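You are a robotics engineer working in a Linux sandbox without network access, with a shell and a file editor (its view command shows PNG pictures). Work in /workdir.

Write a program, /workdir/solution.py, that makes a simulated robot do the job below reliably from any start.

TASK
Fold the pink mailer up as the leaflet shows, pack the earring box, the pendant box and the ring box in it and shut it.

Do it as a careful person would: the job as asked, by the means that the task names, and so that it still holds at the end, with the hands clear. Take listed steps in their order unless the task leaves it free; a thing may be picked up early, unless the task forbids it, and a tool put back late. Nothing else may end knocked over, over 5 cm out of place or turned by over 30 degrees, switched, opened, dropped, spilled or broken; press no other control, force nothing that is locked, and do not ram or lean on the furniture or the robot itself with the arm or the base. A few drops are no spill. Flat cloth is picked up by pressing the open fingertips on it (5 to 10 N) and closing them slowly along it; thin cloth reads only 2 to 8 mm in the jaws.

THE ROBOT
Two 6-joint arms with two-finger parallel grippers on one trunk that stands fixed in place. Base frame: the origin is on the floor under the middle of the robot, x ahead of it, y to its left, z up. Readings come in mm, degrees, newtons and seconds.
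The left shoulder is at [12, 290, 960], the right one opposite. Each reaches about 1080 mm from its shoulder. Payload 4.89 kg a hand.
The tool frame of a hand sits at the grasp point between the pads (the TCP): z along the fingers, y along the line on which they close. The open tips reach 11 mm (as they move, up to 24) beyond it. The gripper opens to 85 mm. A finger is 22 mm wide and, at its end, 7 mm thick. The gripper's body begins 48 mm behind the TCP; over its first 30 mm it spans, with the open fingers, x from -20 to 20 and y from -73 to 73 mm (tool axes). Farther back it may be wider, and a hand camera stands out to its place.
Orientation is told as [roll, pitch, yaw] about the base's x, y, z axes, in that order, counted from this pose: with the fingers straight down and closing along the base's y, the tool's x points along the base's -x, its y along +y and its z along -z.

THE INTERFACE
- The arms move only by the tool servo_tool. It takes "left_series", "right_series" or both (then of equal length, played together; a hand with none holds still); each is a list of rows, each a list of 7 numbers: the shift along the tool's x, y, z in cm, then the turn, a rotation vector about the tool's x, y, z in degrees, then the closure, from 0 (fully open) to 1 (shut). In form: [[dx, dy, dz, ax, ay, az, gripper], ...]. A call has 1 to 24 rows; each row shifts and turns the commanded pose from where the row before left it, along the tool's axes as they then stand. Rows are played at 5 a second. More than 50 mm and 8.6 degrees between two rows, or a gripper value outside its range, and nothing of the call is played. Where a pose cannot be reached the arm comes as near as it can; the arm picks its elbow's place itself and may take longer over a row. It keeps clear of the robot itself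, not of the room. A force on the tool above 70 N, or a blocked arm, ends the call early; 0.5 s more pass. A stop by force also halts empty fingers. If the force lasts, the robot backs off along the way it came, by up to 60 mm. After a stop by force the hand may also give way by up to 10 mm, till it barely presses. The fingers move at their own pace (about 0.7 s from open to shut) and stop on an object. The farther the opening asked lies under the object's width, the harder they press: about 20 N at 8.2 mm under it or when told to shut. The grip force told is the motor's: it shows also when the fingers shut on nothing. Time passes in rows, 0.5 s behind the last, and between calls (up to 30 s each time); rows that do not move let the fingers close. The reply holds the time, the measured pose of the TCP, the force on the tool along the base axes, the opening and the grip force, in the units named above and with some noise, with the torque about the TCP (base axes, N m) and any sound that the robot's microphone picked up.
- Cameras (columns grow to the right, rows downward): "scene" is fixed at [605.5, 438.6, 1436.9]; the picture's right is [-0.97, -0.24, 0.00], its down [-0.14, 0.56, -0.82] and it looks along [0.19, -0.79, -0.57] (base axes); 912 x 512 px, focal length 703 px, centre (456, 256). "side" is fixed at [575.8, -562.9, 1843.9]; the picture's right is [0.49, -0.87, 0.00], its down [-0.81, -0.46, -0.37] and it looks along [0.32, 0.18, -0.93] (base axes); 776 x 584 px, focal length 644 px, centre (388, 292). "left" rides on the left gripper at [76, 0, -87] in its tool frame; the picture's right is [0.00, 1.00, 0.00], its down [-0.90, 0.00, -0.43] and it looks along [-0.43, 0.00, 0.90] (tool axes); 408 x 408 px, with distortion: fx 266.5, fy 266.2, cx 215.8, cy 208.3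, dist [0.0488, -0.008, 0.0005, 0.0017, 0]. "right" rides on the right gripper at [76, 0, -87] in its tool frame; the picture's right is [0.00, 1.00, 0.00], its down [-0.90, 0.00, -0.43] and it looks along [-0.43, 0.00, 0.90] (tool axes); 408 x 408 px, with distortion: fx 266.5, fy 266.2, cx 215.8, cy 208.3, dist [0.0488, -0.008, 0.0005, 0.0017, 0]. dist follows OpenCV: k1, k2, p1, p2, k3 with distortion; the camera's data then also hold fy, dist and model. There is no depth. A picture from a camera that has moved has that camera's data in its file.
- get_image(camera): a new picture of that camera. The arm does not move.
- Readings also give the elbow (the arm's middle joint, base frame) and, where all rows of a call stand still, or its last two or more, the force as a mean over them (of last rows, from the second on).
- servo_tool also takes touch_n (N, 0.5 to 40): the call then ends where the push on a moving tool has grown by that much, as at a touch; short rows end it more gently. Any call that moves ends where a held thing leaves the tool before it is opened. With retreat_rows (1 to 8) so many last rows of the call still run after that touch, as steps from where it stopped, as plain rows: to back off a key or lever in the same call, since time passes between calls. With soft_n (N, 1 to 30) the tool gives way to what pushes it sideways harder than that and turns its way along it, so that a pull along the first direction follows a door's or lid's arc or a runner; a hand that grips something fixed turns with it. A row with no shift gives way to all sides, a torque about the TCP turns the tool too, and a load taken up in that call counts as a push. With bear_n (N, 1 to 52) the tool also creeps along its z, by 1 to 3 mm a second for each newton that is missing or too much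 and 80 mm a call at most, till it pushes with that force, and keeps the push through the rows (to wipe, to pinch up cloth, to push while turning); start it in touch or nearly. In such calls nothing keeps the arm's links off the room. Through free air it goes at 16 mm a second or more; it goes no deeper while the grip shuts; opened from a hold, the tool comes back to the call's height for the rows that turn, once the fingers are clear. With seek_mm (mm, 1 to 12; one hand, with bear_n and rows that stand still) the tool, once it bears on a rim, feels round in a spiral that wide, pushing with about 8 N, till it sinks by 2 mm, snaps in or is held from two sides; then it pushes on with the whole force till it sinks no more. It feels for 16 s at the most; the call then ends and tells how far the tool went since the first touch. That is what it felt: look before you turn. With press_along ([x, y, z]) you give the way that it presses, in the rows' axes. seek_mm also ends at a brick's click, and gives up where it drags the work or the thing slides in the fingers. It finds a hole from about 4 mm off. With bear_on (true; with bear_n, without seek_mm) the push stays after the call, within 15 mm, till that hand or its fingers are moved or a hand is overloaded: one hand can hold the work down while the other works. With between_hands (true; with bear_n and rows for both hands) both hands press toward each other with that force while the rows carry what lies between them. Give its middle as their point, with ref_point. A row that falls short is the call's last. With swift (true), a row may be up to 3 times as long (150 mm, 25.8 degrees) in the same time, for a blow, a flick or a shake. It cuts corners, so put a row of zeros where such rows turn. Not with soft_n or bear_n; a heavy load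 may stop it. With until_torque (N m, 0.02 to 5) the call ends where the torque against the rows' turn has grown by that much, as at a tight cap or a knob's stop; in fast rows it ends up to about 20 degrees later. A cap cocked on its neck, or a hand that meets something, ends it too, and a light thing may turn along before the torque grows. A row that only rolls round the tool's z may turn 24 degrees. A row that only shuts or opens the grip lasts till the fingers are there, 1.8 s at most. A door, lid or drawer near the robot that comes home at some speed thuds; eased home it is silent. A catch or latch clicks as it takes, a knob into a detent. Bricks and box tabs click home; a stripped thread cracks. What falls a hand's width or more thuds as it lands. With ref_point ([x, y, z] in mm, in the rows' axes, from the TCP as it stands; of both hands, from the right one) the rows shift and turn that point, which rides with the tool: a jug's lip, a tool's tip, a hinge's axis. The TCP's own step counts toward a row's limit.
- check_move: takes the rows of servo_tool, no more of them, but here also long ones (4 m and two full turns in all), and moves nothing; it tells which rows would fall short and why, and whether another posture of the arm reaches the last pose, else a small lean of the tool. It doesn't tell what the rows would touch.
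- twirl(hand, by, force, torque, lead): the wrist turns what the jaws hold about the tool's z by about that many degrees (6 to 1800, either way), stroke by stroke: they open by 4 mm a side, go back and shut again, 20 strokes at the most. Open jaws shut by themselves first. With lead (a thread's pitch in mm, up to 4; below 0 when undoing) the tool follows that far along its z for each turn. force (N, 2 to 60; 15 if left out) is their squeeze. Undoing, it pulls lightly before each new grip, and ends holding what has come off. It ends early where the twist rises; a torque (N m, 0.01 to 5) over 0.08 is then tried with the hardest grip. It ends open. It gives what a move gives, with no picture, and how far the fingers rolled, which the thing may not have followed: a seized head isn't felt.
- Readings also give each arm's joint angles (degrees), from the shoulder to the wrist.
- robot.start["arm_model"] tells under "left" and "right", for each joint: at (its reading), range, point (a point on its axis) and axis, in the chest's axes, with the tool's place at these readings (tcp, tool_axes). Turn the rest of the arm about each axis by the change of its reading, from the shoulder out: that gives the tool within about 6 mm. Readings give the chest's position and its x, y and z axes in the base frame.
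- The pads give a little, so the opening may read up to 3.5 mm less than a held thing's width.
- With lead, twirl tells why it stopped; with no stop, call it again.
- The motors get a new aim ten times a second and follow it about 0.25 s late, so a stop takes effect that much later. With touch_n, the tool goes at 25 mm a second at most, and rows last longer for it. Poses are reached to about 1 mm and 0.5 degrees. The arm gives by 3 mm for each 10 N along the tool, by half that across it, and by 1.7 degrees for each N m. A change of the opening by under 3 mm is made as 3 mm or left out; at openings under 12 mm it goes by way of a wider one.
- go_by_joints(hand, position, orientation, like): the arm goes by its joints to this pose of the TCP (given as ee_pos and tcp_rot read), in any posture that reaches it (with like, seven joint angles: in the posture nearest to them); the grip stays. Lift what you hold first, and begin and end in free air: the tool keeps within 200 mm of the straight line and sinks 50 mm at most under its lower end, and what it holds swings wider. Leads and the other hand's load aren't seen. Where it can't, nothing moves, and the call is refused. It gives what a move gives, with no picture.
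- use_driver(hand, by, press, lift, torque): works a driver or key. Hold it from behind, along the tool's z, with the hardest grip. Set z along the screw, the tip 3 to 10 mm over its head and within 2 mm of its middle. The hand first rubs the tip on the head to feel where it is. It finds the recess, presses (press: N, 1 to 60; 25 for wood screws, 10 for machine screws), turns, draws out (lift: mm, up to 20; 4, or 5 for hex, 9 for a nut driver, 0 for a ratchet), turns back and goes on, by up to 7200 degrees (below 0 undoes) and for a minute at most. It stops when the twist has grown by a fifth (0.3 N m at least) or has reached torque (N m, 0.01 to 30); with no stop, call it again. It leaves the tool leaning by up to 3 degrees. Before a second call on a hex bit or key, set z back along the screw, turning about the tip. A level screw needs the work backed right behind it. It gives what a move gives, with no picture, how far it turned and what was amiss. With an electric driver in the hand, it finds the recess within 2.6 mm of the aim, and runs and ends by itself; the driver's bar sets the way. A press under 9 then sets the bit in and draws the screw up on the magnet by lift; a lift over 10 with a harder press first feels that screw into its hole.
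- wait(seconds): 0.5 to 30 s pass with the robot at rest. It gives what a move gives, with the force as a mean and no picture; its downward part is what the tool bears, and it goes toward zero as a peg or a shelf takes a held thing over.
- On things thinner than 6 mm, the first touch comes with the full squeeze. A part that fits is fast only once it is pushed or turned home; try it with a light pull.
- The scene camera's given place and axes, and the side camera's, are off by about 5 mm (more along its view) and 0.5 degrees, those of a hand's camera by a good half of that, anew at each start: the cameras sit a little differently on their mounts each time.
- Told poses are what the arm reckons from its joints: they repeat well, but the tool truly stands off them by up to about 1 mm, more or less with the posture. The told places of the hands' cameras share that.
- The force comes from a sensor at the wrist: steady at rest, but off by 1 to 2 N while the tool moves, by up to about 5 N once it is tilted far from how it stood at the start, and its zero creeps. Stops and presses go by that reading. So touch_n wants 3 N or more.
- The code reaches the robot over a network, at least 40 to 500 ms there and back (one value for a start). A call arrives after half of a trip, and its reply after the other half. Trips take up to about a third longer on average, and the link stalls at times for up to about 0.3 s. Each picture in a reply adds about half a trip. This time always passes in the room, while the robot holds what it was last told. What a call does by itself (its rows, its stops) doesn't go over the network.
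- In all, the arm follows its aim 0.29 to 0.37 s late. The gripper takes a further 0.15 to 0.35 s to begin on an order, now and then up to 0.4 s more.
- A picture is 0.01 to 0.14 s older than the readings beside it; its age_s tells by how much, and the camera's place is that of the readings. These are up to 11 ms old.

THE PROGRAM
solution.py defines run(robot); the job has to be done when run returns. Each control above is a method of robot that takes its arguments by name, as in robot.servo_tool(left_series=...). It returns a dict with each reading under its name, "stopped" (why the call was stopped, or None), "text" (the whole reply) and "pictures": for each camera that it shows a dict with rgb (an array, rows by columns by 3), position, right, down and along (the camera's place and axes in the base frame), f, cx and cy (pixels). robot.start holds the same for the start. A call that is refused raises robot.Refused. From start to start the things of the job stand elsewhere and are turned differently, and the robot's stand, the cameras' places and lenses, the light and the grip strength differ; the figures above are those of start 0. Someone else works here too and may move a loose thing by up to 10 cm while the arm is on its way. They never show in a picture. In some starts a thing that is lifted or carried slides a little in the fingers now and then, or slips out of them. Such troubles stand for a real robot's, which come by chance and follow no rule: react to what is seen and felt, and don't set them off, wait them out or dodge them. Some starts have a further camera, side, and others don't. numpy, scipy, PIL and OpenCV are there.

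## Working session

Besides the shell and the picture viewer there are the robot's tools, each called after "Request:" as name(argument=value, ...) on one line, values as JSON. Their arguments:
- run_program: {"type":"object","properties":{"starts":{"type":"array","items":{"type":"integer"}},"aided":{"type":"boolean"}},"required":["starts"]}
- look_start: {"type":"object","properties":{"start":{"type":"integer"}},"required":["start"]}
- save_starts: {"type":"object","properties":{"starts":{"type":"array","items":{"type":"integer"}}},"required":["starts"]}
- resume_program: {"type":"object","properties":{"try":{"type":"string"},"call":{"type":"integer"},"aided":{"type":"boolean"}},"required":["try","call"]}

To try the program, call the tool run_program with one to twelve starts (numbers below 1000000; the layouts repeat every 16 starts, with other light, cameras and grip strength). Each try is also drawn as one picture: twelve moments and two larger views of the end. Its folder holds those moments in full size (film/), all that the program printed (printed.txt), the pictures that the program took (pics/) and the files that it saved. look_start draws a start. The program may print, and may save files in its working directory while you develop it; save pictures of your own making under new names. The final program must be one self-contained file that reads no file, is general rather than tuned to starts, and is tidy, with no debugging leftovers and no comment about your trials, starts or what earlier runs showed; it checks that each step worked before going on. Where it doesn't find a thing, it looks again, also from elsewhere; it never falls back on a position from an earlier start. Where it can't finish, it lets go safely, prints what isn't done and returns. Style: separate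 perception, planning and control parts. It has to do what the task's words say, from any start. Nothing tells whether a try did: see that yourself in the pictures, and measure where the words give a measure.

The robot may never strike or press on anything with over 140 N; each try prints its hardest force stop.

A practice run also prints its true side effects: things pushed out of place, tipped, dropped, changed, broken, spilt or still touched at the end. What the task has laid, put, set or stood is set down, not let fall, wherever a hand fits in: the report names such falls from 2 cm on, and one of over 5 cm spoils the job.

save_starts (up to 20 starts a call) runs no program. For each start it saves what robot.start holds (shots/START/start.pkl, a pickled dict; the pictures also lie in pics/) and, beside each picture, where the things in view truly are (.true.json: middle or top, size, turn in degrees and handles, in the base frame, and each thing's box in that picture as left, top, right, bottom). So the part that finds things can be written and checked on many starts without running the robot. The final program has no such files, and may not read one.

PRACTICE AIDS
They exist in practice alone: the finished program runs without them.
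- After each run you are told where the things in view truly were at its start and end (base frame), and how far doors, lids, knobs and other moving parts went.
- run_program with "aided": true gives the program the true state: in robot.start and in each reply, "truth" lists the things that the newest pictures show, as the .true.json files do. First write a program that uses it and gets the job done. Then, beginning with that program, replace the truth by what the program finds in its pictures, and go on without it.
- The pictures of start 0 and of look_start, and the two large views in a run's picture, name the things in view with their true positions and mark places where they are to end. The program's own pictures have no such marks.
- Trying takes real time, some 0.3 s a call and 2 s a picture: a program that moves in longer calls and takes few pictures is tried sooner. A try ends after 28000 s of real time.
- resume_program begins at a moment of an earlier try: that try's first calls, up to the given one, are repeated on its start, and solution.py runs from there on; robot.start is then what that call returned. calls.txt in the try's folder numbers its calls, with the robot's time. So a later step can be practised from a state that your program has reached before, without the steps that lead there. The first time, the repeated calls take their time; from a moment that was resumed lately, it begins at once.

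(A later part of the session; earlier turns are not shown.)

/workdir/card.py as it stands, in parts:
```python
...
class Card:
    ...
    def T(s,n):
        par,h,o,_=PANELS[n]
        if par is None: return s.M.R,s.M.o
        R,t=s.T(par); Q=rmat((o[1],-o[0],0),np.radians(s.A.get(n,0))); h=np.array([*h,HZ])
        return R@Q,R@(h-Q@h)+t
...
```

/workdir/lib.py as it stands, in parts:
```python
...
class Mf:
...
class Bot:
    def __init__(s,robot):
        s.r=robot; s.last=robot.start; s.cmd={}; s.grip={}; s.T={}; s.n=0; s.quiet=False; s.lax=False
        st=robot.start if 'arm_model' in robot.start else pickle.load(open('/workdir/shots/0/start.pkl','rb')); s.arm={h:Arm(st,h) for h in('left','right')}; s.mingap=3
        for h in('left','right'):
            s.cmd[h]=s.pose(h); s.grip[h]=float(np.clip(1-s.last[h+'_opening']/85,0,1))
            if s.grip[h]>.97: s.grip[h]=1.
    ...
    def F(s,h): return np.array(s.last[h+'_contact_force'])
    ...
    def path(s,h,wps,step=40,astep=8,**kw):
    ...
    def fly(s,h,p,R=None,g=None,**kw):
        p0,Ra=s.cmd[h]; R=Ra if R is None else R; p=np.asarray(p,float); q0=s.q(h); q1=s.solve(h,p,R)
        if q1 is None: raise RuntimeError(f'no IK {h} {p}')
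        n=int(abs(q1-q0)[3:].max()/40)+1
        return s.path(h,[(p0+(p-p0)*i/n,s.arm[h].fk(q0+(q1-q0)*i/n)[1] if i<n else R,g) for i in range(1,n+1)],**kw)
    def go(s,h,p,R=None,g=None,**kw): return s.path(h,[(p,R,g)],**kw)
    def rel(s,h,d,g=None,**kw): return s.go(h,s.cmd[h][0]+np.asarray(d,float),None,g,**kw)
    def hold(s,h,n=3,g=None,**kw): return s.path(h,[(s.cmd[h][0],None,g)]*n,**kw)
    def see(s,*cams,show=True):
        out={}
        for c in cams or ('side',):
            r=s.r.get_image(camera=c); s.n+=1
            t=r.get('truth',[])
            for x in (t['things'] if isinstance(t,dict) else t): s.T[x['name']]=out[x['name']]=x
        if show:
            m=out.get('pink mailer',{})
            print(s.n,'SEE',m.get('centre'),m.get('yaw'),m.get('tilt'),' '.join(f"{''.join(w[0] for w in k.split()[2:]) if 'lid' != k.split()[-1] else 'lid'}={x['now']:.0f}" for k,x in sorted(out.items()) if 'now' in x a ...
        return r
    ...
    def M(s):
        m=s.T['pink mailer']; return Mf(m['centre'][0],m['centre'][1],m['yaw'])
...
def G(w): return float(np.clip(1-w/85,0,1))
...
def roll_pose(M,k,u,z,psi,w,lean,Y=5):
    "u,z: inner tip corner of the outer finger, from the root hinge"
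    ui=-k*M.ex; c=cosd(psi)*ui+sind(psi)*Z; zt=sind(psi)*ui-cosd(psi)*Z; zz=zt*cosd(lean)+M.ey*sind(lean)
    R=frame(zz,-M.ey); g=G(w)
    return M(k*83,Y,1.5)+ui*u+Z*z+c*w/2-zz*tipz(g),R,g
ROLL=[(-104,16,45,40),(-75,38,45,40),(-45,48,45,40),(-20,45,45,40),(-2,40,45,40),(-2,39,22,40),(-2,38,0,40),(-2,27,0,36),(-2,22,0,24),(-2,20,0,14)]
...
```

Request:
resume_program(try="022_start0", call=226, aided=true)

```text
start 0: the program ran to its end; ended at 385 s after 21 calls; force stops 0; side effects: mailer right front ear is still touched; mailer lid is still touched; mailer right dust is still touched; mailer right back ear is still touched; picture: runs/024_start0/film.png
truly, at the start (base frame, mm): pink mailer middle [824.0, -364.0, 741.0], turned -86.0 degrees; earring box middle [960.0, -184.0, 750.0], turned 140.0 degrees; pink mailer inside top [828.0, -364.0, 743.0], turned -86.0 degrees; pendant box middle [887.0, -96.0, 749.0], turned 177.0 degrees; ring box middle [795.0, -104.0, 752.0], turned 12.0 degrees; polish jar middle [755.0, 15.0, 760.0], turned -90.0 degrees; cleaner bottle middle [755.0, -42.0, 773.0], turned -90.0 degrees; pink mailer front wall middle [751.0, -370.0, 741.0], turned to 0.0 degrees (shut 90.0, open 0.0); pink mailer right front ear middle [760.0, -470.0, 741.0], turned to -0.0 degrees (shut 90.0, open 0.0); pink mailer left front ear middle [744.0, -269.0, 741.0], turned to -0.0 degrees (shut 90.0, open 0.0); wax stick middle [813.0, 15.0, 763.0], turned -90.0 degrees; ear back tin middle [817.0, -42.0, 760.0], turned -90.0 degrees; dusting brush middle [865.0, 15.0, 772.0], turned -90.0 degrees; pink mailer right outer wall middle [832.0, -472.0, 741.0], turned to -0.0 degrees (shut 90.0, open 0.0); pink mailer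 left outer wall middle [815.0, -257.0, 741.0], turned to -0.0 degrees (shut 90.0, open 0.0); pink mailer right wall top middle [834.0, -499.0, 741.0], turned to -0.0 degrees (shut 90.0, open 0.0)
truly, at the end (base frame, mm): pink mailer middle [700.0, -332.0, 742.0], turned -91.0 degrees; earring box middle [960.0, -184.0, 750.0], turned 140.0 degrees; pink mailer inside top [704.0, -332.0, 743.0], turned -91.0 degrees; pendant box middle [887.0, -96.0, 749.0], turned 177.0 degrees; ring box middle [795.0, -104.0, 752.0], turned 12.0 degrees; pink mailer right back ear middle [727.0, -412.0, 764.0], turned to 90.3 degrees (shut 90.0, open 0.0); pink mailer right front ear middle [672.0, -412.0, 763.0], turned to 89.2 degrees (shut 90.0, open 0.0); pink mailer right outer wall middle [699.0, -434.0, 757.0], turned to 41.2 degrees (shut 90.0, open 0.0); pink mailer right wall top middle [698.0, -454.0, 775.0], turned to 1.1 degrees (shut 90.0, open 0.0); pink mailer right inner wall middle [698.0, -473.0, 794.0], turned to 1.2 degrees (shut 90.0, open 0.0); pink mailer right lid wing middle [759.0, -422.0, 836.0], turned to -0.3 degrees (shut 90.0, open 0.0); pink mailer back wall middle [749.0, -333.0, 766.0], turned to 90.6 degrees (shut 90.0, open 0.0); pink mailer front wall middle [652.0, -331.0, 765.0], turned to 92.1 degrees (shut 90.0, open 0.0); pink mailer lid middle [760.0, -333.0, 836.0], turned to -14.2 degrees (shut 90.0, open 0.0); pink mailer tuck flap middle [751.0, -333.0, 886.0], turned to 91.1 degrees (shut 90.0, open 0.0); pink mailer left back ear middle [730.0, -253.0, 764.0], turned to 90.9 degrees (shut 90.0, open 0.0)
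truly, parts that move: pink mailer front wall turns from 90 (shut) to 0 (open) degrees: 0 at the start, 0 to 92.1 on the way, 92.1 at the end; pink mailer right front ear turns from 90 (shut) to 0 (open) degrees: -0 at the start, -0 to 90.3 on the way, 89.2 at the end; pink mailer left front ear turns from 90 (shut) to 0 (open) degrees: -0 at the start, -0 to 91.1 on the way, 91.1 at the end; pink mailer right outer wall turns from 90 (shut) to 0 (open) degrees: -0 at the start, -0 to 41.3 on the way, 41.2 at the end; pink mailer left outer wall turns from 90 (shut) to 0 (open) degrees: -0 at the start, -0 to 44.2 on the way, 44.2 at the end; pink mailer right wall top turns from 90 (shut) to 0 (open) degrees: -0 at the start, -0 to 1.2 on the way, 1.1 at the end; pink mailer left wall top turns from 90 (shut) to 0 (open) degrees: 1.2 at the start, 1.1 to 1.2 on the way, 1.1 at the end; pink mailer back wall turns from 90 (shut) to 0 (open) degrees: 0 at the start, 0 to 90.6 on the way, 90.6 at the end
1 SEE [700.0, -332.0, 741.0] -91.0 0 bw=40 fw=45 lbe=91 lfe=91 rbe=90 rfe=89 row=41
2 r [ 702.2 -412.5  834.2] e [-0.7 -0.6  0.9] 0.4 F [ 1.  -0.4  0. ] o 85.1  
3 r [ 702.2 -412.5  810.2] e [-0.7 -0.7  0.6] 0.4 F [1.  0.  0.4] o 85.1  
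4 r [ 702.2 -412.5  796.2] e [-0.3 -0.6  7.7] 0.4 F [1.2 0.1 1.6] o 85.1  stopped in row 1 (right hand): TOUCH
5 r [ 700.4 -412.5  800.9] e [0.7 0.5 3.4] 0.3 F [ 1.2 -0.7  7.8] o 84.0  
6 SEE [700.0, -332.0, 741.0] -91.0 0 bw=41 fw=45 lbe=91 rbe=91 rfe=90 row=41 tf=91
7 r [ 699.1 -412.5  804. ] e [0.5 0.8 3.6] 0.2 F [ 0.7 -1.5  6.6] o 72.0  
8 SEE [700.0, -332.0, 741.0] -91.0 0 bw=49 fw=50 lbe=91 rbe=91 rfe=90 row=41 tf=91
9 r [ 699.1 -412.5  806. ] e [0.3 0.8 3.5] 0.3 F [ 0.6 -0.5  5.9] o 55.7  
10 SEE [700.0, -332.0, 742.0] -91.0 0 bw=58 fw=59 lbe=91 rbe=91 rfe=90 row=41 tf=91
11 r [ 699.1 -412.5  805.9] e [0.6 0.6 3.3] 0.2 F [ 0.7 -0.9  5.8] o 42.3  
12 SEE [700.0, -332.0, 741.0] -91.0 0 bw=65 fw=66 lbe=91 rbe=91 rfe=90 row=41 tf=91
13 r [ 699.1 -412.5  804. ] e [0.4 0.1 3.1] 0.2 F [ 0.1 -0.9  7.8] o 30.8  
14 SEE [700.0, -332.0, 741.0] -91.0 0 bw=73 fw=72 lbe=91 rbe=90 rfe=89 row=41 tf=91
15 r [ 699.1 -412.5  800.9] e [0.4 0.9 3.6] 0.2 F [ 2.4 -0.1  7.4] o 17.9  
16 SEE [700.0, -332.0, 741.0] -91.0 0 bw=79 fw=77 lbe=91 rbe=91 rfe=90 row=41 tf=91
17 r [ 699.1 -412.5  798. ] e [0.2 0.6 4.4] 0.1 F [1.4 0.5 9.6] o 12.9  
18 SEE [700.0, -332.0, 742.0] -91.0 0 bw=81 fw=80 lbe=91 rbe=91 rfe=90 row=41 tf=91
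19 r [ 699.1 -412.5  798. ] e [ 1.3 -0.  -5. ] 0.8 F [-0.5  0.5 18.2] o 16.8  
21 SEE [700.0, -332.0, 742.0] -91.0 0 bw=91 fw=92 lbe=91 lid=-14 rbe=90 rfe=89 row=41 tf=91
```

```bash
cd /workdir; cat > solution.py <<'EOF'
import sys,os; sys.path.insert(0,'/workdir')
from lib import *
def run(robot):
    b=Bot(robot); b.see('side'); M=Mf(700,-332,-91); b.lax=True
    p,R,g=roll_pose(M,-1,*ROLL[0],25); b.fly('left',p+110*Z-M.ex*15,R,g); b.go('left',p-M.ex*15); b.go('left',p); b.see('side','left')
    for w in ROLL[1:]:
        b.go('left',*roll_pose(M,-1,*w,25),step=12,astep=5); b.see('side'); print(b.F('right'))
    b.see('left','scene')
EOF
```

```text
(no output)
```

Request:
resume_program(try="024_start0", call=247, aided=true)

```text
start 0: the program ran to its end; ended at 408 s after 26 calls; force stops 0; side effects: mailer right front ear is still touched; mailer left side is still touched; mailer left inner is still touched; mailer lid is still touched; mailer right back ear is still touched; picture: runs/025_start0/film.png
truly, at the start (base frame, mm): pink mailer middle [824.0, -364.0, 741.0], turned -86.0 degrees; earring box middle [960.0, -184.0, 750.0], turned 140.0 degrees; pink mailer inside top [828.0, -364.0, 743.0], turned -86.0 degrees; pendant box middle [887.0, -96.0, 749.0], turned 177.0 degrees; ring box middle [795.0, -104.0, 752.0], turned 12.0 degrees; polish jar middle [755.0, 15.0, 760.0], turned -90.0 degrees; cleaner bottle middle [755.0, -42.0, 773.0], turned -90.0 degrees; pink mailer front wall middle [751.0, -370.0, 741.0], turned to 0.0 degrees (shut 90.0, open 0.0); pink mailer right front ear middle [760.0, -470.0, 741.0], turned to -0.0 degrees (shut 90.0, open 0.0); pink mailer left front ear middle [744.0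, -269.0, 741.0], turned to -0.0 degrees (shut 90.0, open 0.0); wax stick middle [813.0, 15.0, 763.0], turned -90.0 degrees; ear back tin middle [817.0, -42.0, 760.0], turned -90.0 degrees; dusting brush middle [865.0, 15.0, 772.0], turned -90.0 degrees; pink mailer right outer wall middle [832.0, -472.0, 741.0], turned to -0.0 degrees (shut 90.0, open 0.0); pink mailer left outer wall middle [815.0, -257.0, 741.0], turned to -0.0 degrees (shut 90.0, open 0.0); pink mailer right wall top middle [834.0, -499.0, 741.0], turned to -0.0 degrees (shut 90.0, open 0.0)
truly, at the end (base frame, mm): pink mailer middle [700.0, -332.0, 741.0], turned -91.0 degrees; earring box middle [960.0, -184.0, 750.0], turned 140.0 degrees; pink mailer inside top [704.0, -332.0, 743.0], turned -91.0 degrees; pendant box middle [887.0, -96.0, 749.0], turned 177.0 degrees; ring box middle [795.0, -104.0, 752.0], turned 12.0 degrees; pink mailer left wall top middle [702.0, -252.0, 791.0], turned to 69.3 degrees (shut 90.0, open 0.0); pink mailer left inner wall middle [702.0, -258.0, 769.0], turned to 102.8 degrees (shut 90.0, open 0.0); pink mailer left outer wall middle [702.0, -249.0, 766.0], turned to 89.8 degrees (shut 90.0, open 0.0); pink mailer left front ear middle [674.0, -252.0, 763.0], turned to 91.1 degrees (shut 90.0, open 0.0); pink mailer right back ear middle [728.0, -412.0, 764.0], turned to 90.4 degrees (shut 90.0, open 0.0); pink mailer right front ear middle [672.0, -412.0, 763.0], turned to 89.4 degrees (shut 90.0, open 0.0); pink mailer right outer wall middle [699.0, -434.0, 757.0], turned to 41.2 degrees (shut 90.0, open 0.0); pink mailer right wall top middle [698.0, -454.0, 775.0], turned to 1.1 degrees (shut 90.0, open 0.0); pink mailer right inner wall middle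 [698.0, -474.0, 794.0], turned to 1.2 degrees (shut 90.0, open 0.0); pink mailer right lid wing middle [760.0, -422.0, 836.0], turned to -0.3 degrees (shut 90.0, open 0.0); pink mailer left lid wing middle [763.0, -244.0, 837.0], turned to 0.2 degrees (shut 90.0, open 0.0)
truly, parts that move: pink mailer front wall turns from 90 (shut) to 0 (open) degrees: 0 at the start, 0 to 93 on the way, 93 at the end; pink mailer right front ear turns from 90 (shut) to 0 (open) degrees: -0 at the start, -0 to 90.2 on the way, 89.4 at the end; pink mailer left front ear turns from 90 (shut) to 0 (open) degrees: -0 at the start, -0 to 91.1 on the way, 91.1 at the end; pink mailer right outer wall turns from 90 (shut) to 0 (open) degrees: -0 at the start, -0 to 41.2 on the way, 41.2 at the end; pink mailer left outer wall turns from 90 (shut) to 0 (open) degrees: -0 at the start, -0 to 90.6 on the way, 89.8 at the end; pink mailer right wall top turns from 90 (shut) to 0 (open) degrees: -0 at the start, -0 to 1.2 on the way, 1.1 at the end; pink mailer right inner wall turns from 90 (shut) to 0 (open) degrees: 1.2 at the start, 1.2 to 1.2 on the way, 1.2 at the end; pink mailer right back ear turns from 90 (shut) to 0 (open) degrees: 89.6 at the start, 89.4 to 91.2 on the way, 90.4 at the end
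1 SEE [700.0, -332.0, 742.0] -91.0 0 bw=91 fw=92 lbe=91 lid=-14 rbe=90 rfe=89 row=41 tf=91
2 l [ 699.3 -130.1  895.7] e [-0.5 -0.   0.3] 0.0 F [-0.1  2.4  0.5] o 40.0  
3 l [ 699.3 -130.1  785.7] e [-0.2 -0.1  0.6] 0.1 F [-0.8  2.3  1.6] o 40.0  
4 l [ 699.  -145.1  785.7] e [-0.5  0.1  0. ] 0.0 F [0.3 1.6 0.9] o 40.0  
6 SEE [700.0, -332.0, 741.0] -91.0 0 bw=90 fw=93 low=44 rbe=90 rfe=89 row=41
7 l [ 698.5 -174.1  807.7] e [0.1 0.3 0.2] 0.0 F [-0.4  2.5  1.1] o 40.0  
8 SEE [700.0, -332.0, 741.0] -91.0 0 bw=90 lfe=91 low=63 rbe=90 rfe=89 row=41
[ 1.2  0.1 24.1]
9 l [ 698.  -204.1  817.7] e [ 0.  -0.1 -0.5] 0.1 F [0.1 2.5 2. ] o 40.0  
10 SEE [700.0, -332.0, 741.0] -91.0 0 lfe=91 liw=2 low=83 lwt=2 rbe=90 rfe=89 row=41
[ 1.1  0.  23.9]
11 l [ 697.6 -229.1  814.7] e [0.5 1.1 0.1] 0.1 F [0.3 5.3 2. ] o 40.3  
12 SEE [700.0, -332.0, 741.0] -91.0 0 lbe=91 lfe=91 liw=11 low=91 lwt=20 rbe=90 rfe=89 row=41
[ 0.8 -0.4 23.9]
13 l [ 697.2 -247.1  809.7] e [0.4 2.2 0.7] 0.3 F [-1.  10.1  3.7] o 42.3  
14 SEE [700.0, -332.0, 741.0] -91.0 0 lbe=91 lfe=91 liw=10 low=91 lwt=50 rbe=90 rfe=89 row=41
[ 1.4 -0.4 23.6]
15 l [ 697.  -258.1  806.4] e [0.9 1.1 0.6] 0.3 F [1.1 6.5 3.6] o 42.3  
16 SEE [700.0, -332.0, 741.0] -91.0 0 lbe=91 lfe=91 liw=22 low=90 lwt=69 rbe=90 rfe=89 row=41
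[ 1.1 -0.7 23.8]
17 l [ 696.9 -266.9  799.3] e [0.9 0.2 2.5] 0.4 F [1.6 4.1 4.8] o 43.7  
18 SEE [700.0, -332.0, 741.0] -91.0 0 lbe=91 lfe=91 liw=46 low=90 lwt=70 rbe=90 rfe=89 row=41
[-0.2 -0.6 25.2]
19 l [ 696.7 -264.9  788.8] e [-0.4  0.   1.3] 0.2 F [0.4 0.8 0.1] o 36.1  stopped in row 1 (left hand): the held thing left the tool
20 SEE [700.0, -332.0, 741.0] -91.0 0 lbe=91 lfe=91 liw=67 low=90 lwt=67 rbe=90 rfe=89 row=41
[-0.2 -0.3 25.7]
21 l [ 696.4 -258.9  784.7] e [-0.1 -0.4  0.8] 0.4 F [1.  1.3 2.4] o 24.9  
22 SEE [700.0, -332.0, 741.0] -91.0 0 lbe=91 lfe=91 liw=84 low=90 lwt=69 rbe=90 rfe=89 row=41
[-0.1 -0.4 25.8]
23 l [ 696.4 -253.9  783. ] e [0.8 0.2 0. ] 0.4 F [1.4 0.5 0.2] o 14.0  
24 SEE [700.0, -332.0, 742.0] -91.0 0 lbe=91 lfe=91 liw=103 low=90 lwt=69 rbe=90 rfe=89 row=41
[-0.3 -0.3 25.9]
26 SEE [700.0, -332.0, 741.0] -91.0 0 lbe=91 lfe=91 liw=103 low=90 lwt=69 rbe=90 rfe=89 row=41
```

```bash
cd /workdir; ls runs/025_start0/pics/*.png | tail -4; python3 -c "
import cv2,glob,numpy as np
f=sorted(glob.glob('runs/025_start0/pics/*.png'))
a=cv2.imread([x for x in f if 'left' in x][-1]); s=cv2.imread([x for x in f if 'side' in x][-1]); c=cv2.imread([x for x in f if 'scene' in x][-1])
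a=cv2.resize(a,(612,612)); s=cv2.resize(s[300:504,190:420],(690,612),interpolation=cv2.INTER_CUBIC)
cv2.imwrite('pics/a.png',np.hstack([a,s]))"
```

```text
runs/025_start0/pics/322_side.png
runs/025_start0/pics/324_side.png
runs/025_start0/pics/325_left.png
runs/025_start0/pics/326_scene.png
```

View /workdir/pics/a.png

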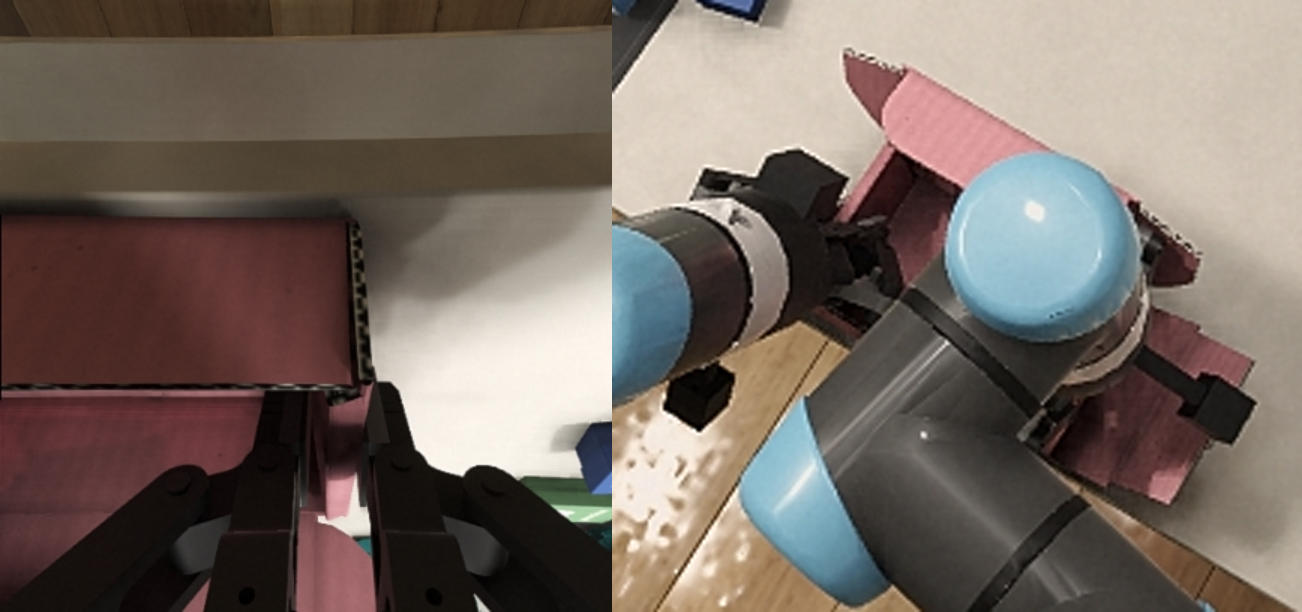

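```bash
cd /workdir; cat > solution.py <<'EOF'
import sys,os; sys.path.insert(0,'/workdir')
from lib import *
def run(robot):
    b=Bot(robot); b.see('side'); M=Mf(700,-332,-91); b.lax=True
    b.cmd['left']=roll_pose(M,-1,*ROLL[-1],25)[:2]; b.grip['left']=G(14)
    for w in [(-1.5,20,0,8),(-1.5,17,0,8),(-2,17,0,20),(-2,17,0,30)]:
        b.path('left',[roll_pose(M,-1,*w,25)]*3,step=12,astep=5); print(b.last['left_grip_force']); b.see('side')
    b.see('left','right')
EOF
```

```text
(no output)
```

Request:
resume_program(try="025_start0", call=273, aided=true)

```text
start 0: the program ran to its end; ended at 415 s after 11 calls; force stops 0; side effects: mailer right front ear is still touched; mailer right back ear is still touched; mailer left side is still touched; mailer left inner is still touched; mailer lid is still touched; picture: runs/026_start0/film.png
truly, at the start (base frame, mm): pink mailer middle [824.0, -364.0, 741.0], turned -86.0 degrees; earring box middle [960.0, -184.0, 750.0], turned 140.0 degrees; pink mailer inside top [828.0, -364.0, 743.0], turned -86.0 degrees; pendant box middle [887.0, -96.0, 749.0], turned 177.0 degrees; ring box middle [795.0, -104.0, 752.0], turned 12.0 degrees; polish jar middle [755.0, 15.0, 760.0], turned -90.0 degrees; cleaner bottle middle [755.0, -42.0, 773.0], turned -90.0 degrees; pink mailer front wall middle [751.0, -370.0, 741.0], turned to 0.0 degrees (shut 90.0, open 0.0); pink mailer right front ear middle [760.0, -470.0, 741.0], turned to -0.0 degrees (shut 90.0, open 0.0); pink mailer left front ear middle [744.0, -269.0, 741.0], turned to -0.0 degrees (shut 90.0, open 0.0); wax stick middle [813.0, 15.0, 763.0], turned -90.0 degrees; ear back tin middle [817.0, -42.0, 760.0], turned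 -90.0 degrees; dusting brush middle [865.0, 15.0, 772.0], turned -90.0 degrees; pink mailer right outer wall middle [832.0, -472.0, 741.0], turned to -0.0 degrees (shut 90.0, open 0.0); pink mailer left outer wall middle [815.0, -257.0, 741.0], turned to -0.0 degrees (shut 90.0, open 0.0); pink mailer right wall top middle [834.0, -499.0, 741.0], turned to -0.0 degrees (shut 90.0, open 0.0)
truly, at the end (base frame, mm): pink mailer middle [700.0, -332.0, 741.0], turned -91.0 degrees; earring box middle [960.0, -184.0, 750.0], turned 140.0 degrees; pink mailer inside top [704.0, -332.0, 743.0], turned -91.0 degrees; pendant box middle [887.0, -96.0, 749.0], turned 177.0 degrees; ring box middle [795.0, -104.0, 752.0], turned 12.0 degrees; pink mailer left inner wall middle [702.0, -266.0, 773.0], turned to 92.8 degrees (shut 90.0, open 0.0); pink mailer left wall top middle [702.0, -251.0, 791.0], turned to 57.7 degrees (shut 90.0, open 0.0); pink mailer left outer wall middle [702.0, -249.0, 766.0], turned to 89.2 degrees (shut 90.0, open 0.0); pink mailer left front ear middle [674.0, -252.0, 763.0], turned to 89.5 degrees (shut 90.0, open 0.0); pink mailer right back ear middle [728.0, -412.0, 764.0], turned to 90.4 degrees (shut 90.0, open 0.0); pink mailer right front ear middle [672.0, -412.0, 763.0], turned to 89.4 degrees (shut 90.0, open 0.0); pink mailer right outer wall middle [699.0, -434.0, 757.0], turned to 41.2 degrees (shut 90.0, open 0.0); pink mailer right wall top middle [698.0, -454.0, 775.0], turned to 1.1 degrees (shut 90.0, open 0.0); pink mailer right inner wall middle [698.0, -474.0, 794.0], turned to 1.1 degrees (shut 90.0, open 0.0); pink mailer right lid wing middle [760.0, -422.0, 836.0], turned to -0.3 degrees (shut 90.0, open 0.0); pink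 mailer front wall middle [652.0, -331.0, 765.0], turned to 91.9 degrees (shut 90.0, open 0.0)
truly, parts that move: pink mailer front wall turns from 90 (shut) to 0 (open) degrees: 0 at the start, 0 to 93 on the way, 91.9 at the end; pink mailer right front ear turns from 90 (shut) to 0 (open) degrees: -0 at the start, -0 to 89.5 on the way, 89.4 at the end; pink mailer left front ear turns from 90 (shut) to 0 (open) degrees: -0 at the start, -0 to 91.1 on the way, 89.5 at the end; pink mailer right outer wall turns from 90 (shut) to 0 (open) degrees: -0 at the start, -0 to 41.2 on the way, 41.2 at the end; pink mailer left outer wall turns from 90 (shut) to 0 (open) degrees: -0 at the start, -0 to 90.6 on the way, 89.2 at the end; pink mailer right wall top turns from 90 (shut) to 0 (open) degrees: -0 at the start, -0 to 1.1 on the way, 1.1 at the end; pink mailer right back ear turns from 90 (shut) to 0 (open) degrees: 90.3 at the start, 90.3 to 90.5 on the way, 90.4 at the end; pink mailer right inner wall turns from 90 (shut) to 0 (open) degrees: 1.2 at the start, 1.1 to 1.2 on the way, 1.1 at the end
1 SEE [700.0, -332.0, 741.0] -91.0 0 lbe=91 lfe=91 liw=103 low=90 lwt=69 rbe=90 rfe=89 row=41
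2 l [ 696.4 -251.4  783. ] e [ 0.2 -0.1 -0.1] 0.5 F [0.5 0.6 0.3] o 9.2  
3.2
3 SEE [700.0, -332.0, 741.0] -91.0 0 lbe=90 lfe=90 liw=111 low=90 lwt=69 rbe=90 rfe=89 row=41
4 l [ 696.4 -251.4  780. ] e [0.3 0.  2.8] 0.5 F [-1.3  1.   3.5] o 9.2  
3.6
5 SEE [700.0, -332.0, 741.0] -91.0 0 lbe=90 lfe=90 liw=111 low=90 lwt=69 rbe=90 rfe=89 row=41
6 l [ 696.4 -256.9  779.8] e [0.5 0.2 0.4] 0.4 F [-0.9  3.3  0.4] o 21.3  
1.5
7 SEE [700.0, -332.0, 742.0] -91.0 0 lbe=89 lfe=89 liw=100 low=89 lwt=62 rbe=90 rfe=89 row=41
8 l [ 696.5 -261.9  779.3] e [0.1 0.2 0.7] 0.5 F [-0.5  2.1  0.8] o 30.5  
0.6
9 SEE [700.0, -332.0, 741.0] -91.0 0 lbe=90 lfe=90 liw=93 low=89 lwt=58 rbe=90 rfe=89 row=41
11 SEE [700.0, -332.0, 741.0] -91.0 0 fw=92 lbe=90 lfe=90 liw=93 low=89 lwt=58 rbe=90 rfe=89 row=41
```

```bash
cd /workdir; cat > solution.py <<'EOF'
import sys,os; sys.path.insert(0,'/workdir')
from lib import *
def run(robot):
    b=Bot(robot); b.see('side'); M=Mf(700,-332,-91); b.lax=True
    b.cmd['left']=roll_pose(M,-1,*ROLL[-1],25)[:2]; b.grip['left']=G(14)
    for w in [(-1.5,17,0,14),(-1.5,14,0,14),(-1.5,10,0,14),(-1.5,20,0,14)]:
        b.path('left',[roll_pose(M,-1,*w,25)]*3,step=12,astep=5); print(b.last['left_grip_force']); b.see('side')
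    p,R,g=roll_pose(M,-1,-1.5,20,0,9,25); b.go('left',p,R,1); print(b.last['left_grip_force']); b.see('side')
    for i in range(4):
        b.rel('left',[0,0,-3]); b.hold('left',2); b.see('side')
    b.see('left','right')
EOF
```

```text
(no output)
```

Request:
resume_program(try="025_start0", call=273, aided=true)

```text
start 0: the program ran to its end; ended at 426 s after 25 calls; force stops 0; side effects: mailer right front ear is still touched; mailer right back ear is still touched; mailer left side is still touched; mailer left inner is still touched; mailer lid is still touched; mailer right dust is still touched; picture: runs/027_start0/film.png
truly, at the start (base frame, mm): pink mailer middle [824.0, -364.0, 741.0], turned -86.0 degrees; earring box middle [960.0, -184.0, 750.0], turned 140.0 degrees; pink mailer inside top [828.0, -364.0, 743.0], turned -86.0 degrees; pendant box middle [887.0, -96.0, 749.0], turned 177.0 degrees; ring box middle [795.0, -104.0, 752.0], turned 12.0 degrees; polish jar middle [755.0, 15.0, 760.0], turned -90.0 degrees; cleaner bottle middle [755.0, -42.0, 773.0], turned -90.0 degrees; pink mailer front wall middle [751.0, -370.0, 741.0], turned to 0.0 degrees (shut 90.0, open 0.0); pink mailer right front ear middle [760.0, -470.0, 741.0], turned to -0.0 degrees (shut 90.0, open 0.0); pink mailer left front ear middle [744.0, -269.0, 741.0], turned to -0.0 degrees (shut 90.0, open 0.0); wax stick middle [813.0, 15.0, 763.0], turned -90.0 degrees; ear back tin middle [817.0, -42.0, 760.0], turned -90.0 degrees; dusting brush middle [865.0, 15.0, 772.0], turned -90.0 degrees; pink mailer right outer wall middle [832.0, -472.0, 741.0], turned to -0.0 degrees (shut 90.0, open 0.0); pink mailer left outer wall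 middle [815.0, -257.0, 741.0], turned to -0.0 degrees (shut 90.0, open 0.0); pink mailer right wall top middle [834.0, -499.0, 741.0], turned to -0.0 degrees (shut 90.0, open 0.0)
truly, at the end (base frame, mm): pink mailer middle [701.0, -332.0, 741.0], turned -91.0 degrees; earring box middle [960.0, -184.0, 750.0], turned 140.0 degrees; pink mailer inside top [705.0, -332.0, 743.0], turned -91.0 degrees; pendant box middle [887.0, -96.0, 749.0], turned 177.0 degrees; ring box middle [795.0, -104.0, 752.0], turned 12.0 degrees; pink mailer left inner wall middle [702.0, -255.0, 769.0], turned to 111.9 degrees (shut 90.0, open 0.0); pink mailer left outer wall middle [702.0, -249.0, 766.0], turned to 90.1 degrees (shut 90.0, open 0.0); pink mailer left wall top middle [702.0, -252.0, 791.0], turned to 68.0 degrees (shut 90.0, open 0.0); pink mailer left front ear middle [675.0, -252.0, 763.0], turned to 89.6 degrees (shut 90.0, open 0.0); pink mailer right back ear middle [728.0, -412.0, 764.0], turned to 91.7 degrees (shut 90.0, open 0.0); pink mailer right front ear middle [672.0, -412.0, 763.0], turned to 90.5 degrees (shut 90.0, open 0.0); pink mailer right outer wall middle [699.0, -434.0, 757.0], turned to 41.2 degrees (shut 90.0, open 0.0); pink mailer right wall top middle [699.0, -454.0, 775.0], turned to 1.1 degrees (shut 90.0, open 0.0); pink mailer right inner wall middle [698.0, -474.0, 794.0], turned to 1.1 degrees (shut 90.0, open 0.0); pink mailer right lid wing middle [760.0, -422.0, 837.0], turned to -0.3 degrees (shut 90.0, open 0.0); pink mailer left lid wing middle [763.0, -244.0, 837.0], turned to 0.2 degrees (shut 90.0, open 0.0)
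truly, parts that move: pink mailer front wall turns from 90 (shut) to 0 (open) degrees: 0 at the start, 0 to 91.8 on the way, 91.8 at the end; pink mailer right front ear turns from 90 (shut) to 0 (open) degrees: -0 at the start, -0 to 90.8 on the way, 90.5 at the end; pink mailer left front ear turns from 90 (shut) to 0 (open) degrees: -0 at the start, -0 to 91.1 on the way, 89.6 at the end; pink mailer right outer wall turns from 90 (shut) to 0 (open) degrees: -0 at the start, -0 to 41.2 on the way, 41.2 at the end; pink mailer left outer wall turns from 90 (shut) to 0 (open) degrees: -0 at the start, -0 to 90.1 on the way, 90.1 at the end; pink mailer right wall top turns from 90 (shut) to 0 (open) degrees: -0 at the start, -0 to 1.1 on the way, 1.1 at the end; pink mailer left wall top turns from 90 (shut) to 0 (open) degrees: 69.3 at the start, 66.8 to 69.3 on the way, 68 at the end; pink mailer left inner wall turns from 90 (shut) to 0 (open) degrees: 102.8 at the start, 102.6 to 113 on the way, 111.9 at the end
1 SEE [700.0, -332.0, 741.0] -91.0 0 lfe=91 liw=103 low=90 lwt=69 rbe=90 rfe=89 row=41
2 l [ 696.3 -254.4  780. ] e [0.2 0.7 2.4] 0.5 F [0.3 3.1 3.6] o 14.3  
1.9
3 SEE [700.0, -332.0, 741.0] -91.0 0 lfe=91 liw=103 low=90 lwt=69 rbe=90 rfe=89 row=41
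4 l [ 696.3 -254.4  777. ] e [0.3 0.4 2.4] 0.5 F [0.  4.3 3.7] o 14.3  
2.0
5 SEE [700.0, -332.0, 741.0] -91.0 0 lfe=91 liw=104 low=90 lwt=68 rbe=90 rfe=89 row=41
6 l [ 696.3 -254.4  773. ] e [0.4 0.3 1.1] 0.4 F [-0.1  4.1  3.4] o 14.3  
2.0
7 SEE [700.0, -332.0, 741.0] -91.0 0 fw=92 lfe=91 liw=106 low=90 lwt=68 rbe=90 rfe=89 row=41
8 l [ 696.3 -254.4  783. ] e [ 0.6  0.2 -0.7] 0.4 F [-1.3  2.1 -2.2] o 14.0  
2.0
9 SEE [700.0, -332.0, 745.0] -91.0 3 lfe=89 liw=107 low=90 lwt=67 rbe=90 rfe=89 row=41
10 l [ 696.4 -251.9  783. ] e [ 0.2 -0.4 -1.5] 0.8 F [ 0.8 -1.5 -0.7] o 9.5  
19.8
11 SEE [700.0, -332.0, 744.0] -91.0 2 lfe=90 liw=113 low=90 lwt=67 rbe=91 rfe=90 row=41
12 l [ 696.4 -251.9  780. ] e [0.  0.3 0. ] 0.6 F [ 1.   0.  -0.7] o 9.5  
13 l [ 696.4 -251.9  780. ] e [-0.1  0.4 -0.3] 0.6 F [ 1.2  0.6 -0.4] o 9.5  
14 SEE [700.0, -332.0, 743.0] -91.0 1 lfe=90 liw=113 low=90 lwt=67 rbe=92 rfe=90 row=41
15 l [ 696.4 -251.9  777. ] e [0.3 0.4 0.9] 0.4 F [-1.6  3.9  1. ] o 9.2  
16 l [ 696.4 -251.9  777. ] e [0.5 0.3 0.7] 0.4 F [-1.3  3.8  0.9] o 9.2  
17 SEE [701.0, -332.0, 742.0] -91.0 0 lfe=90 liw=112 low=90 lwt=68 rbe=92 rfe=91 row=41
18 l [ 696.4 -251.9  774. ] e [0.6 0.5 2.5] 0.3 F [1.7 2.7 4.5] o 9.2  
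19 l [ 696.4 -251.9  774. ] e [0.5 0.5 2.5] 0.3 F [1.9 2.2 3.6] o 9.2  
20 SEE [701.0, -332.0, 741.0] -91.0 0 lfe=90 liw=112 low=90 lwt=68 rbe=92 rfe=91 row=41
21 l [ 696.4 -251.9  771. ] e [0.5 0.4 5.5] 0.4 F [-0.8  6.4  9.7] o 9.2  
22 l [ 696.4 -251.9  771. ] e [0.5 0.3 5.5] 0.4 F [-0.8  6.4  9.8] o 9.2  
23 SEE [701.0, -332.0, 741.0] -91.0 0 lfe=90 liw=112 low=90 lwt=68 rbe=92 rfe=91 row=41
25 SEE [701.0, -332.0, 741.0] -91.0 0 lfe=90 liw=112 low=90 lwt=68 rbe=92 rfe=91 row=41
```

```bash
cd /workdir; python3 - <<'EOF'
import re
s=open('lib.py').read()
s=s.replace("={x['now']:.0f}\"","={x['now']:.{s.dec}f}\"").replace("s.quiet=False; s.lax=False","s.quiet=False; s.lax=False; s.dec=0")
open('lib.py','w').write(s)
EOF
cat > solution.py <<'EOF'
import sys,os; sys.path.insert(0,'/workdir')
from lib import *
def run(robot):
    b=Bot(robot); b.dec=1; b.see('side','right','left'); M=Mf(700,-332,-91); b.lax=True
    b.cmd['left']=roll_pose(M,-1,*ROLL[-1],25)[:2]; b.grip['left']=G(14); b.grip['right']=G(14)
    b.path('left',[roll_pose(M,-1,-2,24,0,22,25)]*3)
    for n in (16,12,9,6):
        b.hold('right',8,bear_n=n,bear_on=True); b.see('side','right','scene')
    b.path('left',[roll_pose(M,-1,-2,20,0,14,25)]*3); b.see('side','right','scene')
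    b.path('left',[roll_pose(M,-1,-1.5,20,0,9,25)]*3); b.see('side','right','scene')
EOF
```

```text
(no output)
```

Request:
resume_program(try="025_start0", call=273, aided=true)

```text
start 0: the program ran to its end; ended at 426 s after 28 calls; force stops 0; side effects: mailer right front ear is still touched; mailer right back ear is still touched; mailer left side is still touched; mailer left inner is still touched; picture: runs/028_start0/film.png
truly, at the start (base frame, mm): pink mailer middle [824.0, -364.0, 741.0], turned -86.0 degrees; earring box middle [960.0, -184.0, 750.0], turned 140.0 degrees; pink mailer inside top [828.0, -364.0, 743.0], turned -86.0 degrees; pendant box middle [887.0, -96.0, 749.0], turned 177.0 degrees; ring box middle [795.0, -104.0, 752.0], turned 12.0 degrees; polish jar middle [755.0, 15.0, 760.0], turned -90.0 degrees; cleaner bottle middle [755.0, -42.0, 773.0], turned -90.0 degrees; pink mailer front wall middle [751.0, -370.0, 741.0], turned to 0.0 degrees (shut 90.0, open 0.0); pink mailer right front ear middle [760.0, -470.0, 741.0], turned to -0.0 degrees (shut 90.0, open 0.0); pink mailer left front ear middle [744.0, -269.0, 741.0], turned to -0.0 degrees (shut 90.0, open 0.0); wax stick middle [813.0, 15.0, 763.0], turned -90.0 degrees; ear back tin middle [817.0, -42.0, 760.0], turned -90.0 degrees; dusting brush middle [865.0, 15.0, 772.0], turned -90.0 degrees; pink mailer right outer wall middle [832.0, -472.0, 741.0], turned to -0.0 degrees (shut 90.0, open 0.0); pink mailer left outer wall middle [815.0, -257.0, 741.0], turned to -0.0 degrees (shut 90.0, open 0.0); pink mailer right wall top middle [834.0, -499.0, 741.0], turned to -0.0 degrees (shut 90.0, open 0.0)
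truly, at the end (base frame, mm): pink mailer middle [701.0, -333.0, 742.0], turned -91.0 degrees; earring box middle [960.0, -184.0, 750.0], turned 140.0 degrees; pink mailer inside top [705.0, -333.0, 743.0], turned -91.0 degrees; pendant box middle [887.0, -96.0, 749.0], turned 177.0 degrees; ring box middle [795.0, -104.0, 752.0], turned 12.0 degrees; pink mailer left wall top middle [702.0, -253.0, 791.0], turned to 65.6 degrees (shut 90.0, open 0.0); pink mailer left inner wall middle [702.0, -256.0, 769.0], turned to 113.6 degrees (shut 90.0, open 0.0); pink mailer left outer wall middle [702.0, -249.0, 766.0], turned to 90.1 degrees (shut 90.0, open 0.0); pink mailer left front ear middle [672.0, -252.0, 766.0], turned to 89.6 degrees (shut 90.0, open 0.0); pink mailer right back ear middle [730.0, -413.0, 766.0], turned to 91.1 degrees (shut 90.0, open 0.0); pink mailer right front ear middle [669.0, -412.0, 766.0], turned to 90.0 degrees (shut 90.0, open 0.0); pink mailer right outer wall middle [699.0, -434.0, 757.0], turned to 41.2 degrees (shut 90.0, open 0.0); pink mailer right wall top middle [698.0, -455.0, 775.0], turned to 1.1 degrees (shut 90.0, open 0.0); pink mailer right inner wall middle [698.0, -474.0, 794.0], turned to 1.1 degrees (shut 90.0, open 0.0); pink mailer right lid wing middle [761.0, -423.0, 837.0], turned to -0.3 degrees (shut 90.0, open 0.0); pink mailer left lid wing middle [764.0, -245.0, 837.0], turned to 0.2 degrees (shut 90.0, open 0.0)
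truly, parts that move: pink mailer front wall turns from 90 (shut) to 0 (open) degrees: 0 at the start, 0 to 0 on the way, 0 at the end; pink mailer right front ear turns from 90 (shut) to 0 (open) degrees: -0 at the start, -0 to 90.1 on the way, 90 at the end; pink mailer left front ear turns from 90 (shut) to 0 (open) degrees: -0 at the start, -0 to 91.1 on the way, 89.6 at the end; pink mailer right outer wall turns from 90 (shut) to 0 (open) degrees: -0 at the start, -0 to 41.2 on the way, 41.2 at the end; pink mailer left outer wall turns from 90 (shut) to 0 (open) degrees: -0 at the start, -0 to 90.1 on the way, 90.1 at the end; pink mailer right wall top turns from 90 (shut) to 0 (open) degrees: -0 at the start, -0 to 1.1 on the way, 1.1 at the end; pink mailer left wall top turns from 90 (shut) to 0 (open) degrees: 69.3 at the start, 63.5 to 69.3 on the way, 65.6 at the end; pink mailer left inner wall turns from 90 (shut) to 0 (open) degrees: 102.8 at the start, 93.4 to 113.6 on the way, 113.6 at the end
3 SEE [700.0, -332.0, 741.0] -91.0 0 lfe=91.1 liw=102.8 low=89.8 lwt=69.3 rbe=90.4 rfe=89.4 row=41.2
4 l [ 696.4 -257.9  786.8] e [ 0.5  0.2 -0.1] 0.4 F [-0.5  3.4 -0.8] o 22.7  
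5 r [ 701.  -412.2  792.4] e [ 0.1 -0.3  0.2] 0.2 F [ 1.3 -1.2 16.5] o 17.1  
8 SEE [700.0, -332.0, 742.0] -91.0 0 lfe=91.1 liw=93.4 low=89.0 lwt=63.6 rbe=90.4 rfe=89.4 row=41.2
9 r [ 700.9 -412.3  787.7] e [-0.3  0.   5.5] 0.4 F [-0.2 -1.7 12. ] o 16.5  
12 SEE [700.0, -332.0, 742.0] -91.0 0 lfe=91.1 liw=93.4 low=89.0 lwt=63.6 rbe=90.5 rfe=89.5 row=41.2
13 r [ 700.6 -412.   789.6] e [-0.7 -0.2  4.7] 0.5 F [0.5 0.  9.4] o 16.5  
16 SEE [700.0, -332.0, 742.0] -91.0 0 lfe=91.0 liw=93.4 low=89.0 lwt=63.5 rbe=90.7 rfe=89.7 row=41.2
17 r [ 699.8 -412.2  791.5] e [-0.5  0.3  5. ] 0.7 F [ 1.2 -1.2  7.2] o 15.1  
20 SEE [700.0, -332.0, 742.0] -91.0 0 lfe=91.0 liw=93.5 low=89.1 lwt=63.5 rbe=90.9 rfe=89.9 row=41.2
21 l [ 696.4 -253.9  783. ] e [ 0.5 -0.2  0.7] 0.5 F [0.5 2.3 2.5] o 14.8  
24 SEE [701.0, -332.0, 741.0] -91.0 0 lfe=89.7 liw=104.9 low=89.4 lwt=66.1 rbe=91.0 rfe=90.0 row=41.2
25 l [ 696.4 -251.9  783. ] e [ 0.5 -0.3 -1.1] 0.5 F [-0.4  1.9  0.1] o 9.5  stopped in row 3 (left hand): the held thing left the tool
28 SEE [701.0, -333.0, 742.0] -91.0 0 lfe=89.6 liw=113.6 low=90.1 lwt=65.6 rbe=91.1 rfe=90.0 row=41.2
```

```bash
cd /workdir; python3 - <<'EOF'
s=open('lib.py').read()
s=s.replace("""        if show:
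            m=out""","""        for k,x in list(out.items()):
            if k.endswith(' ear') and 'pink mailer' in s.T:
                w='pink mailer '+k.split()[3]+' wall'; a=np.array(x['axis']); M=s.M(); sg=(1 if 'back' in k else -1); a=a*(1 if 'left' in k else -1)*sg
                if w not in out: s.T[w]=out[w]={'now':math.degrees(math.atan2(-a[2],-sg*a@M.ey))}
        if show:
            m=out""")
open('lib.py','w').write(s)
EOF
cat > solution.py <<'EOF'
import sys,os; sys.path.insert(0,'/workdir')
from lib import *
def run(robot):
    b=Bot(robot); b.dec=1; b.see('side'); M=Mf(700,-332,-91); b.lax=True
    print(b.T['pink mailer right front ear'],b.T['pink mailer right back ear'],b.T['pink mailer left front ear'])
    b.cmd['left']=roll_pose(M,-1,*ROLL[4],25)[:2]; b.grip['left']=G(40); b.grip['right']=G(14)
    for w in [(-2,43,35,26),(-2,46,22,20),(-2,42,22,20),(-2,38,12,20),(-2,32,0,18),(-2,26,0,14),(-1.5,21,0,9)]:
        b.path('left',[roll_pose(M,-1,*w,25)]*2,step=12,astep=5); b.see('side')
EOF
```

```text
(no output)
```

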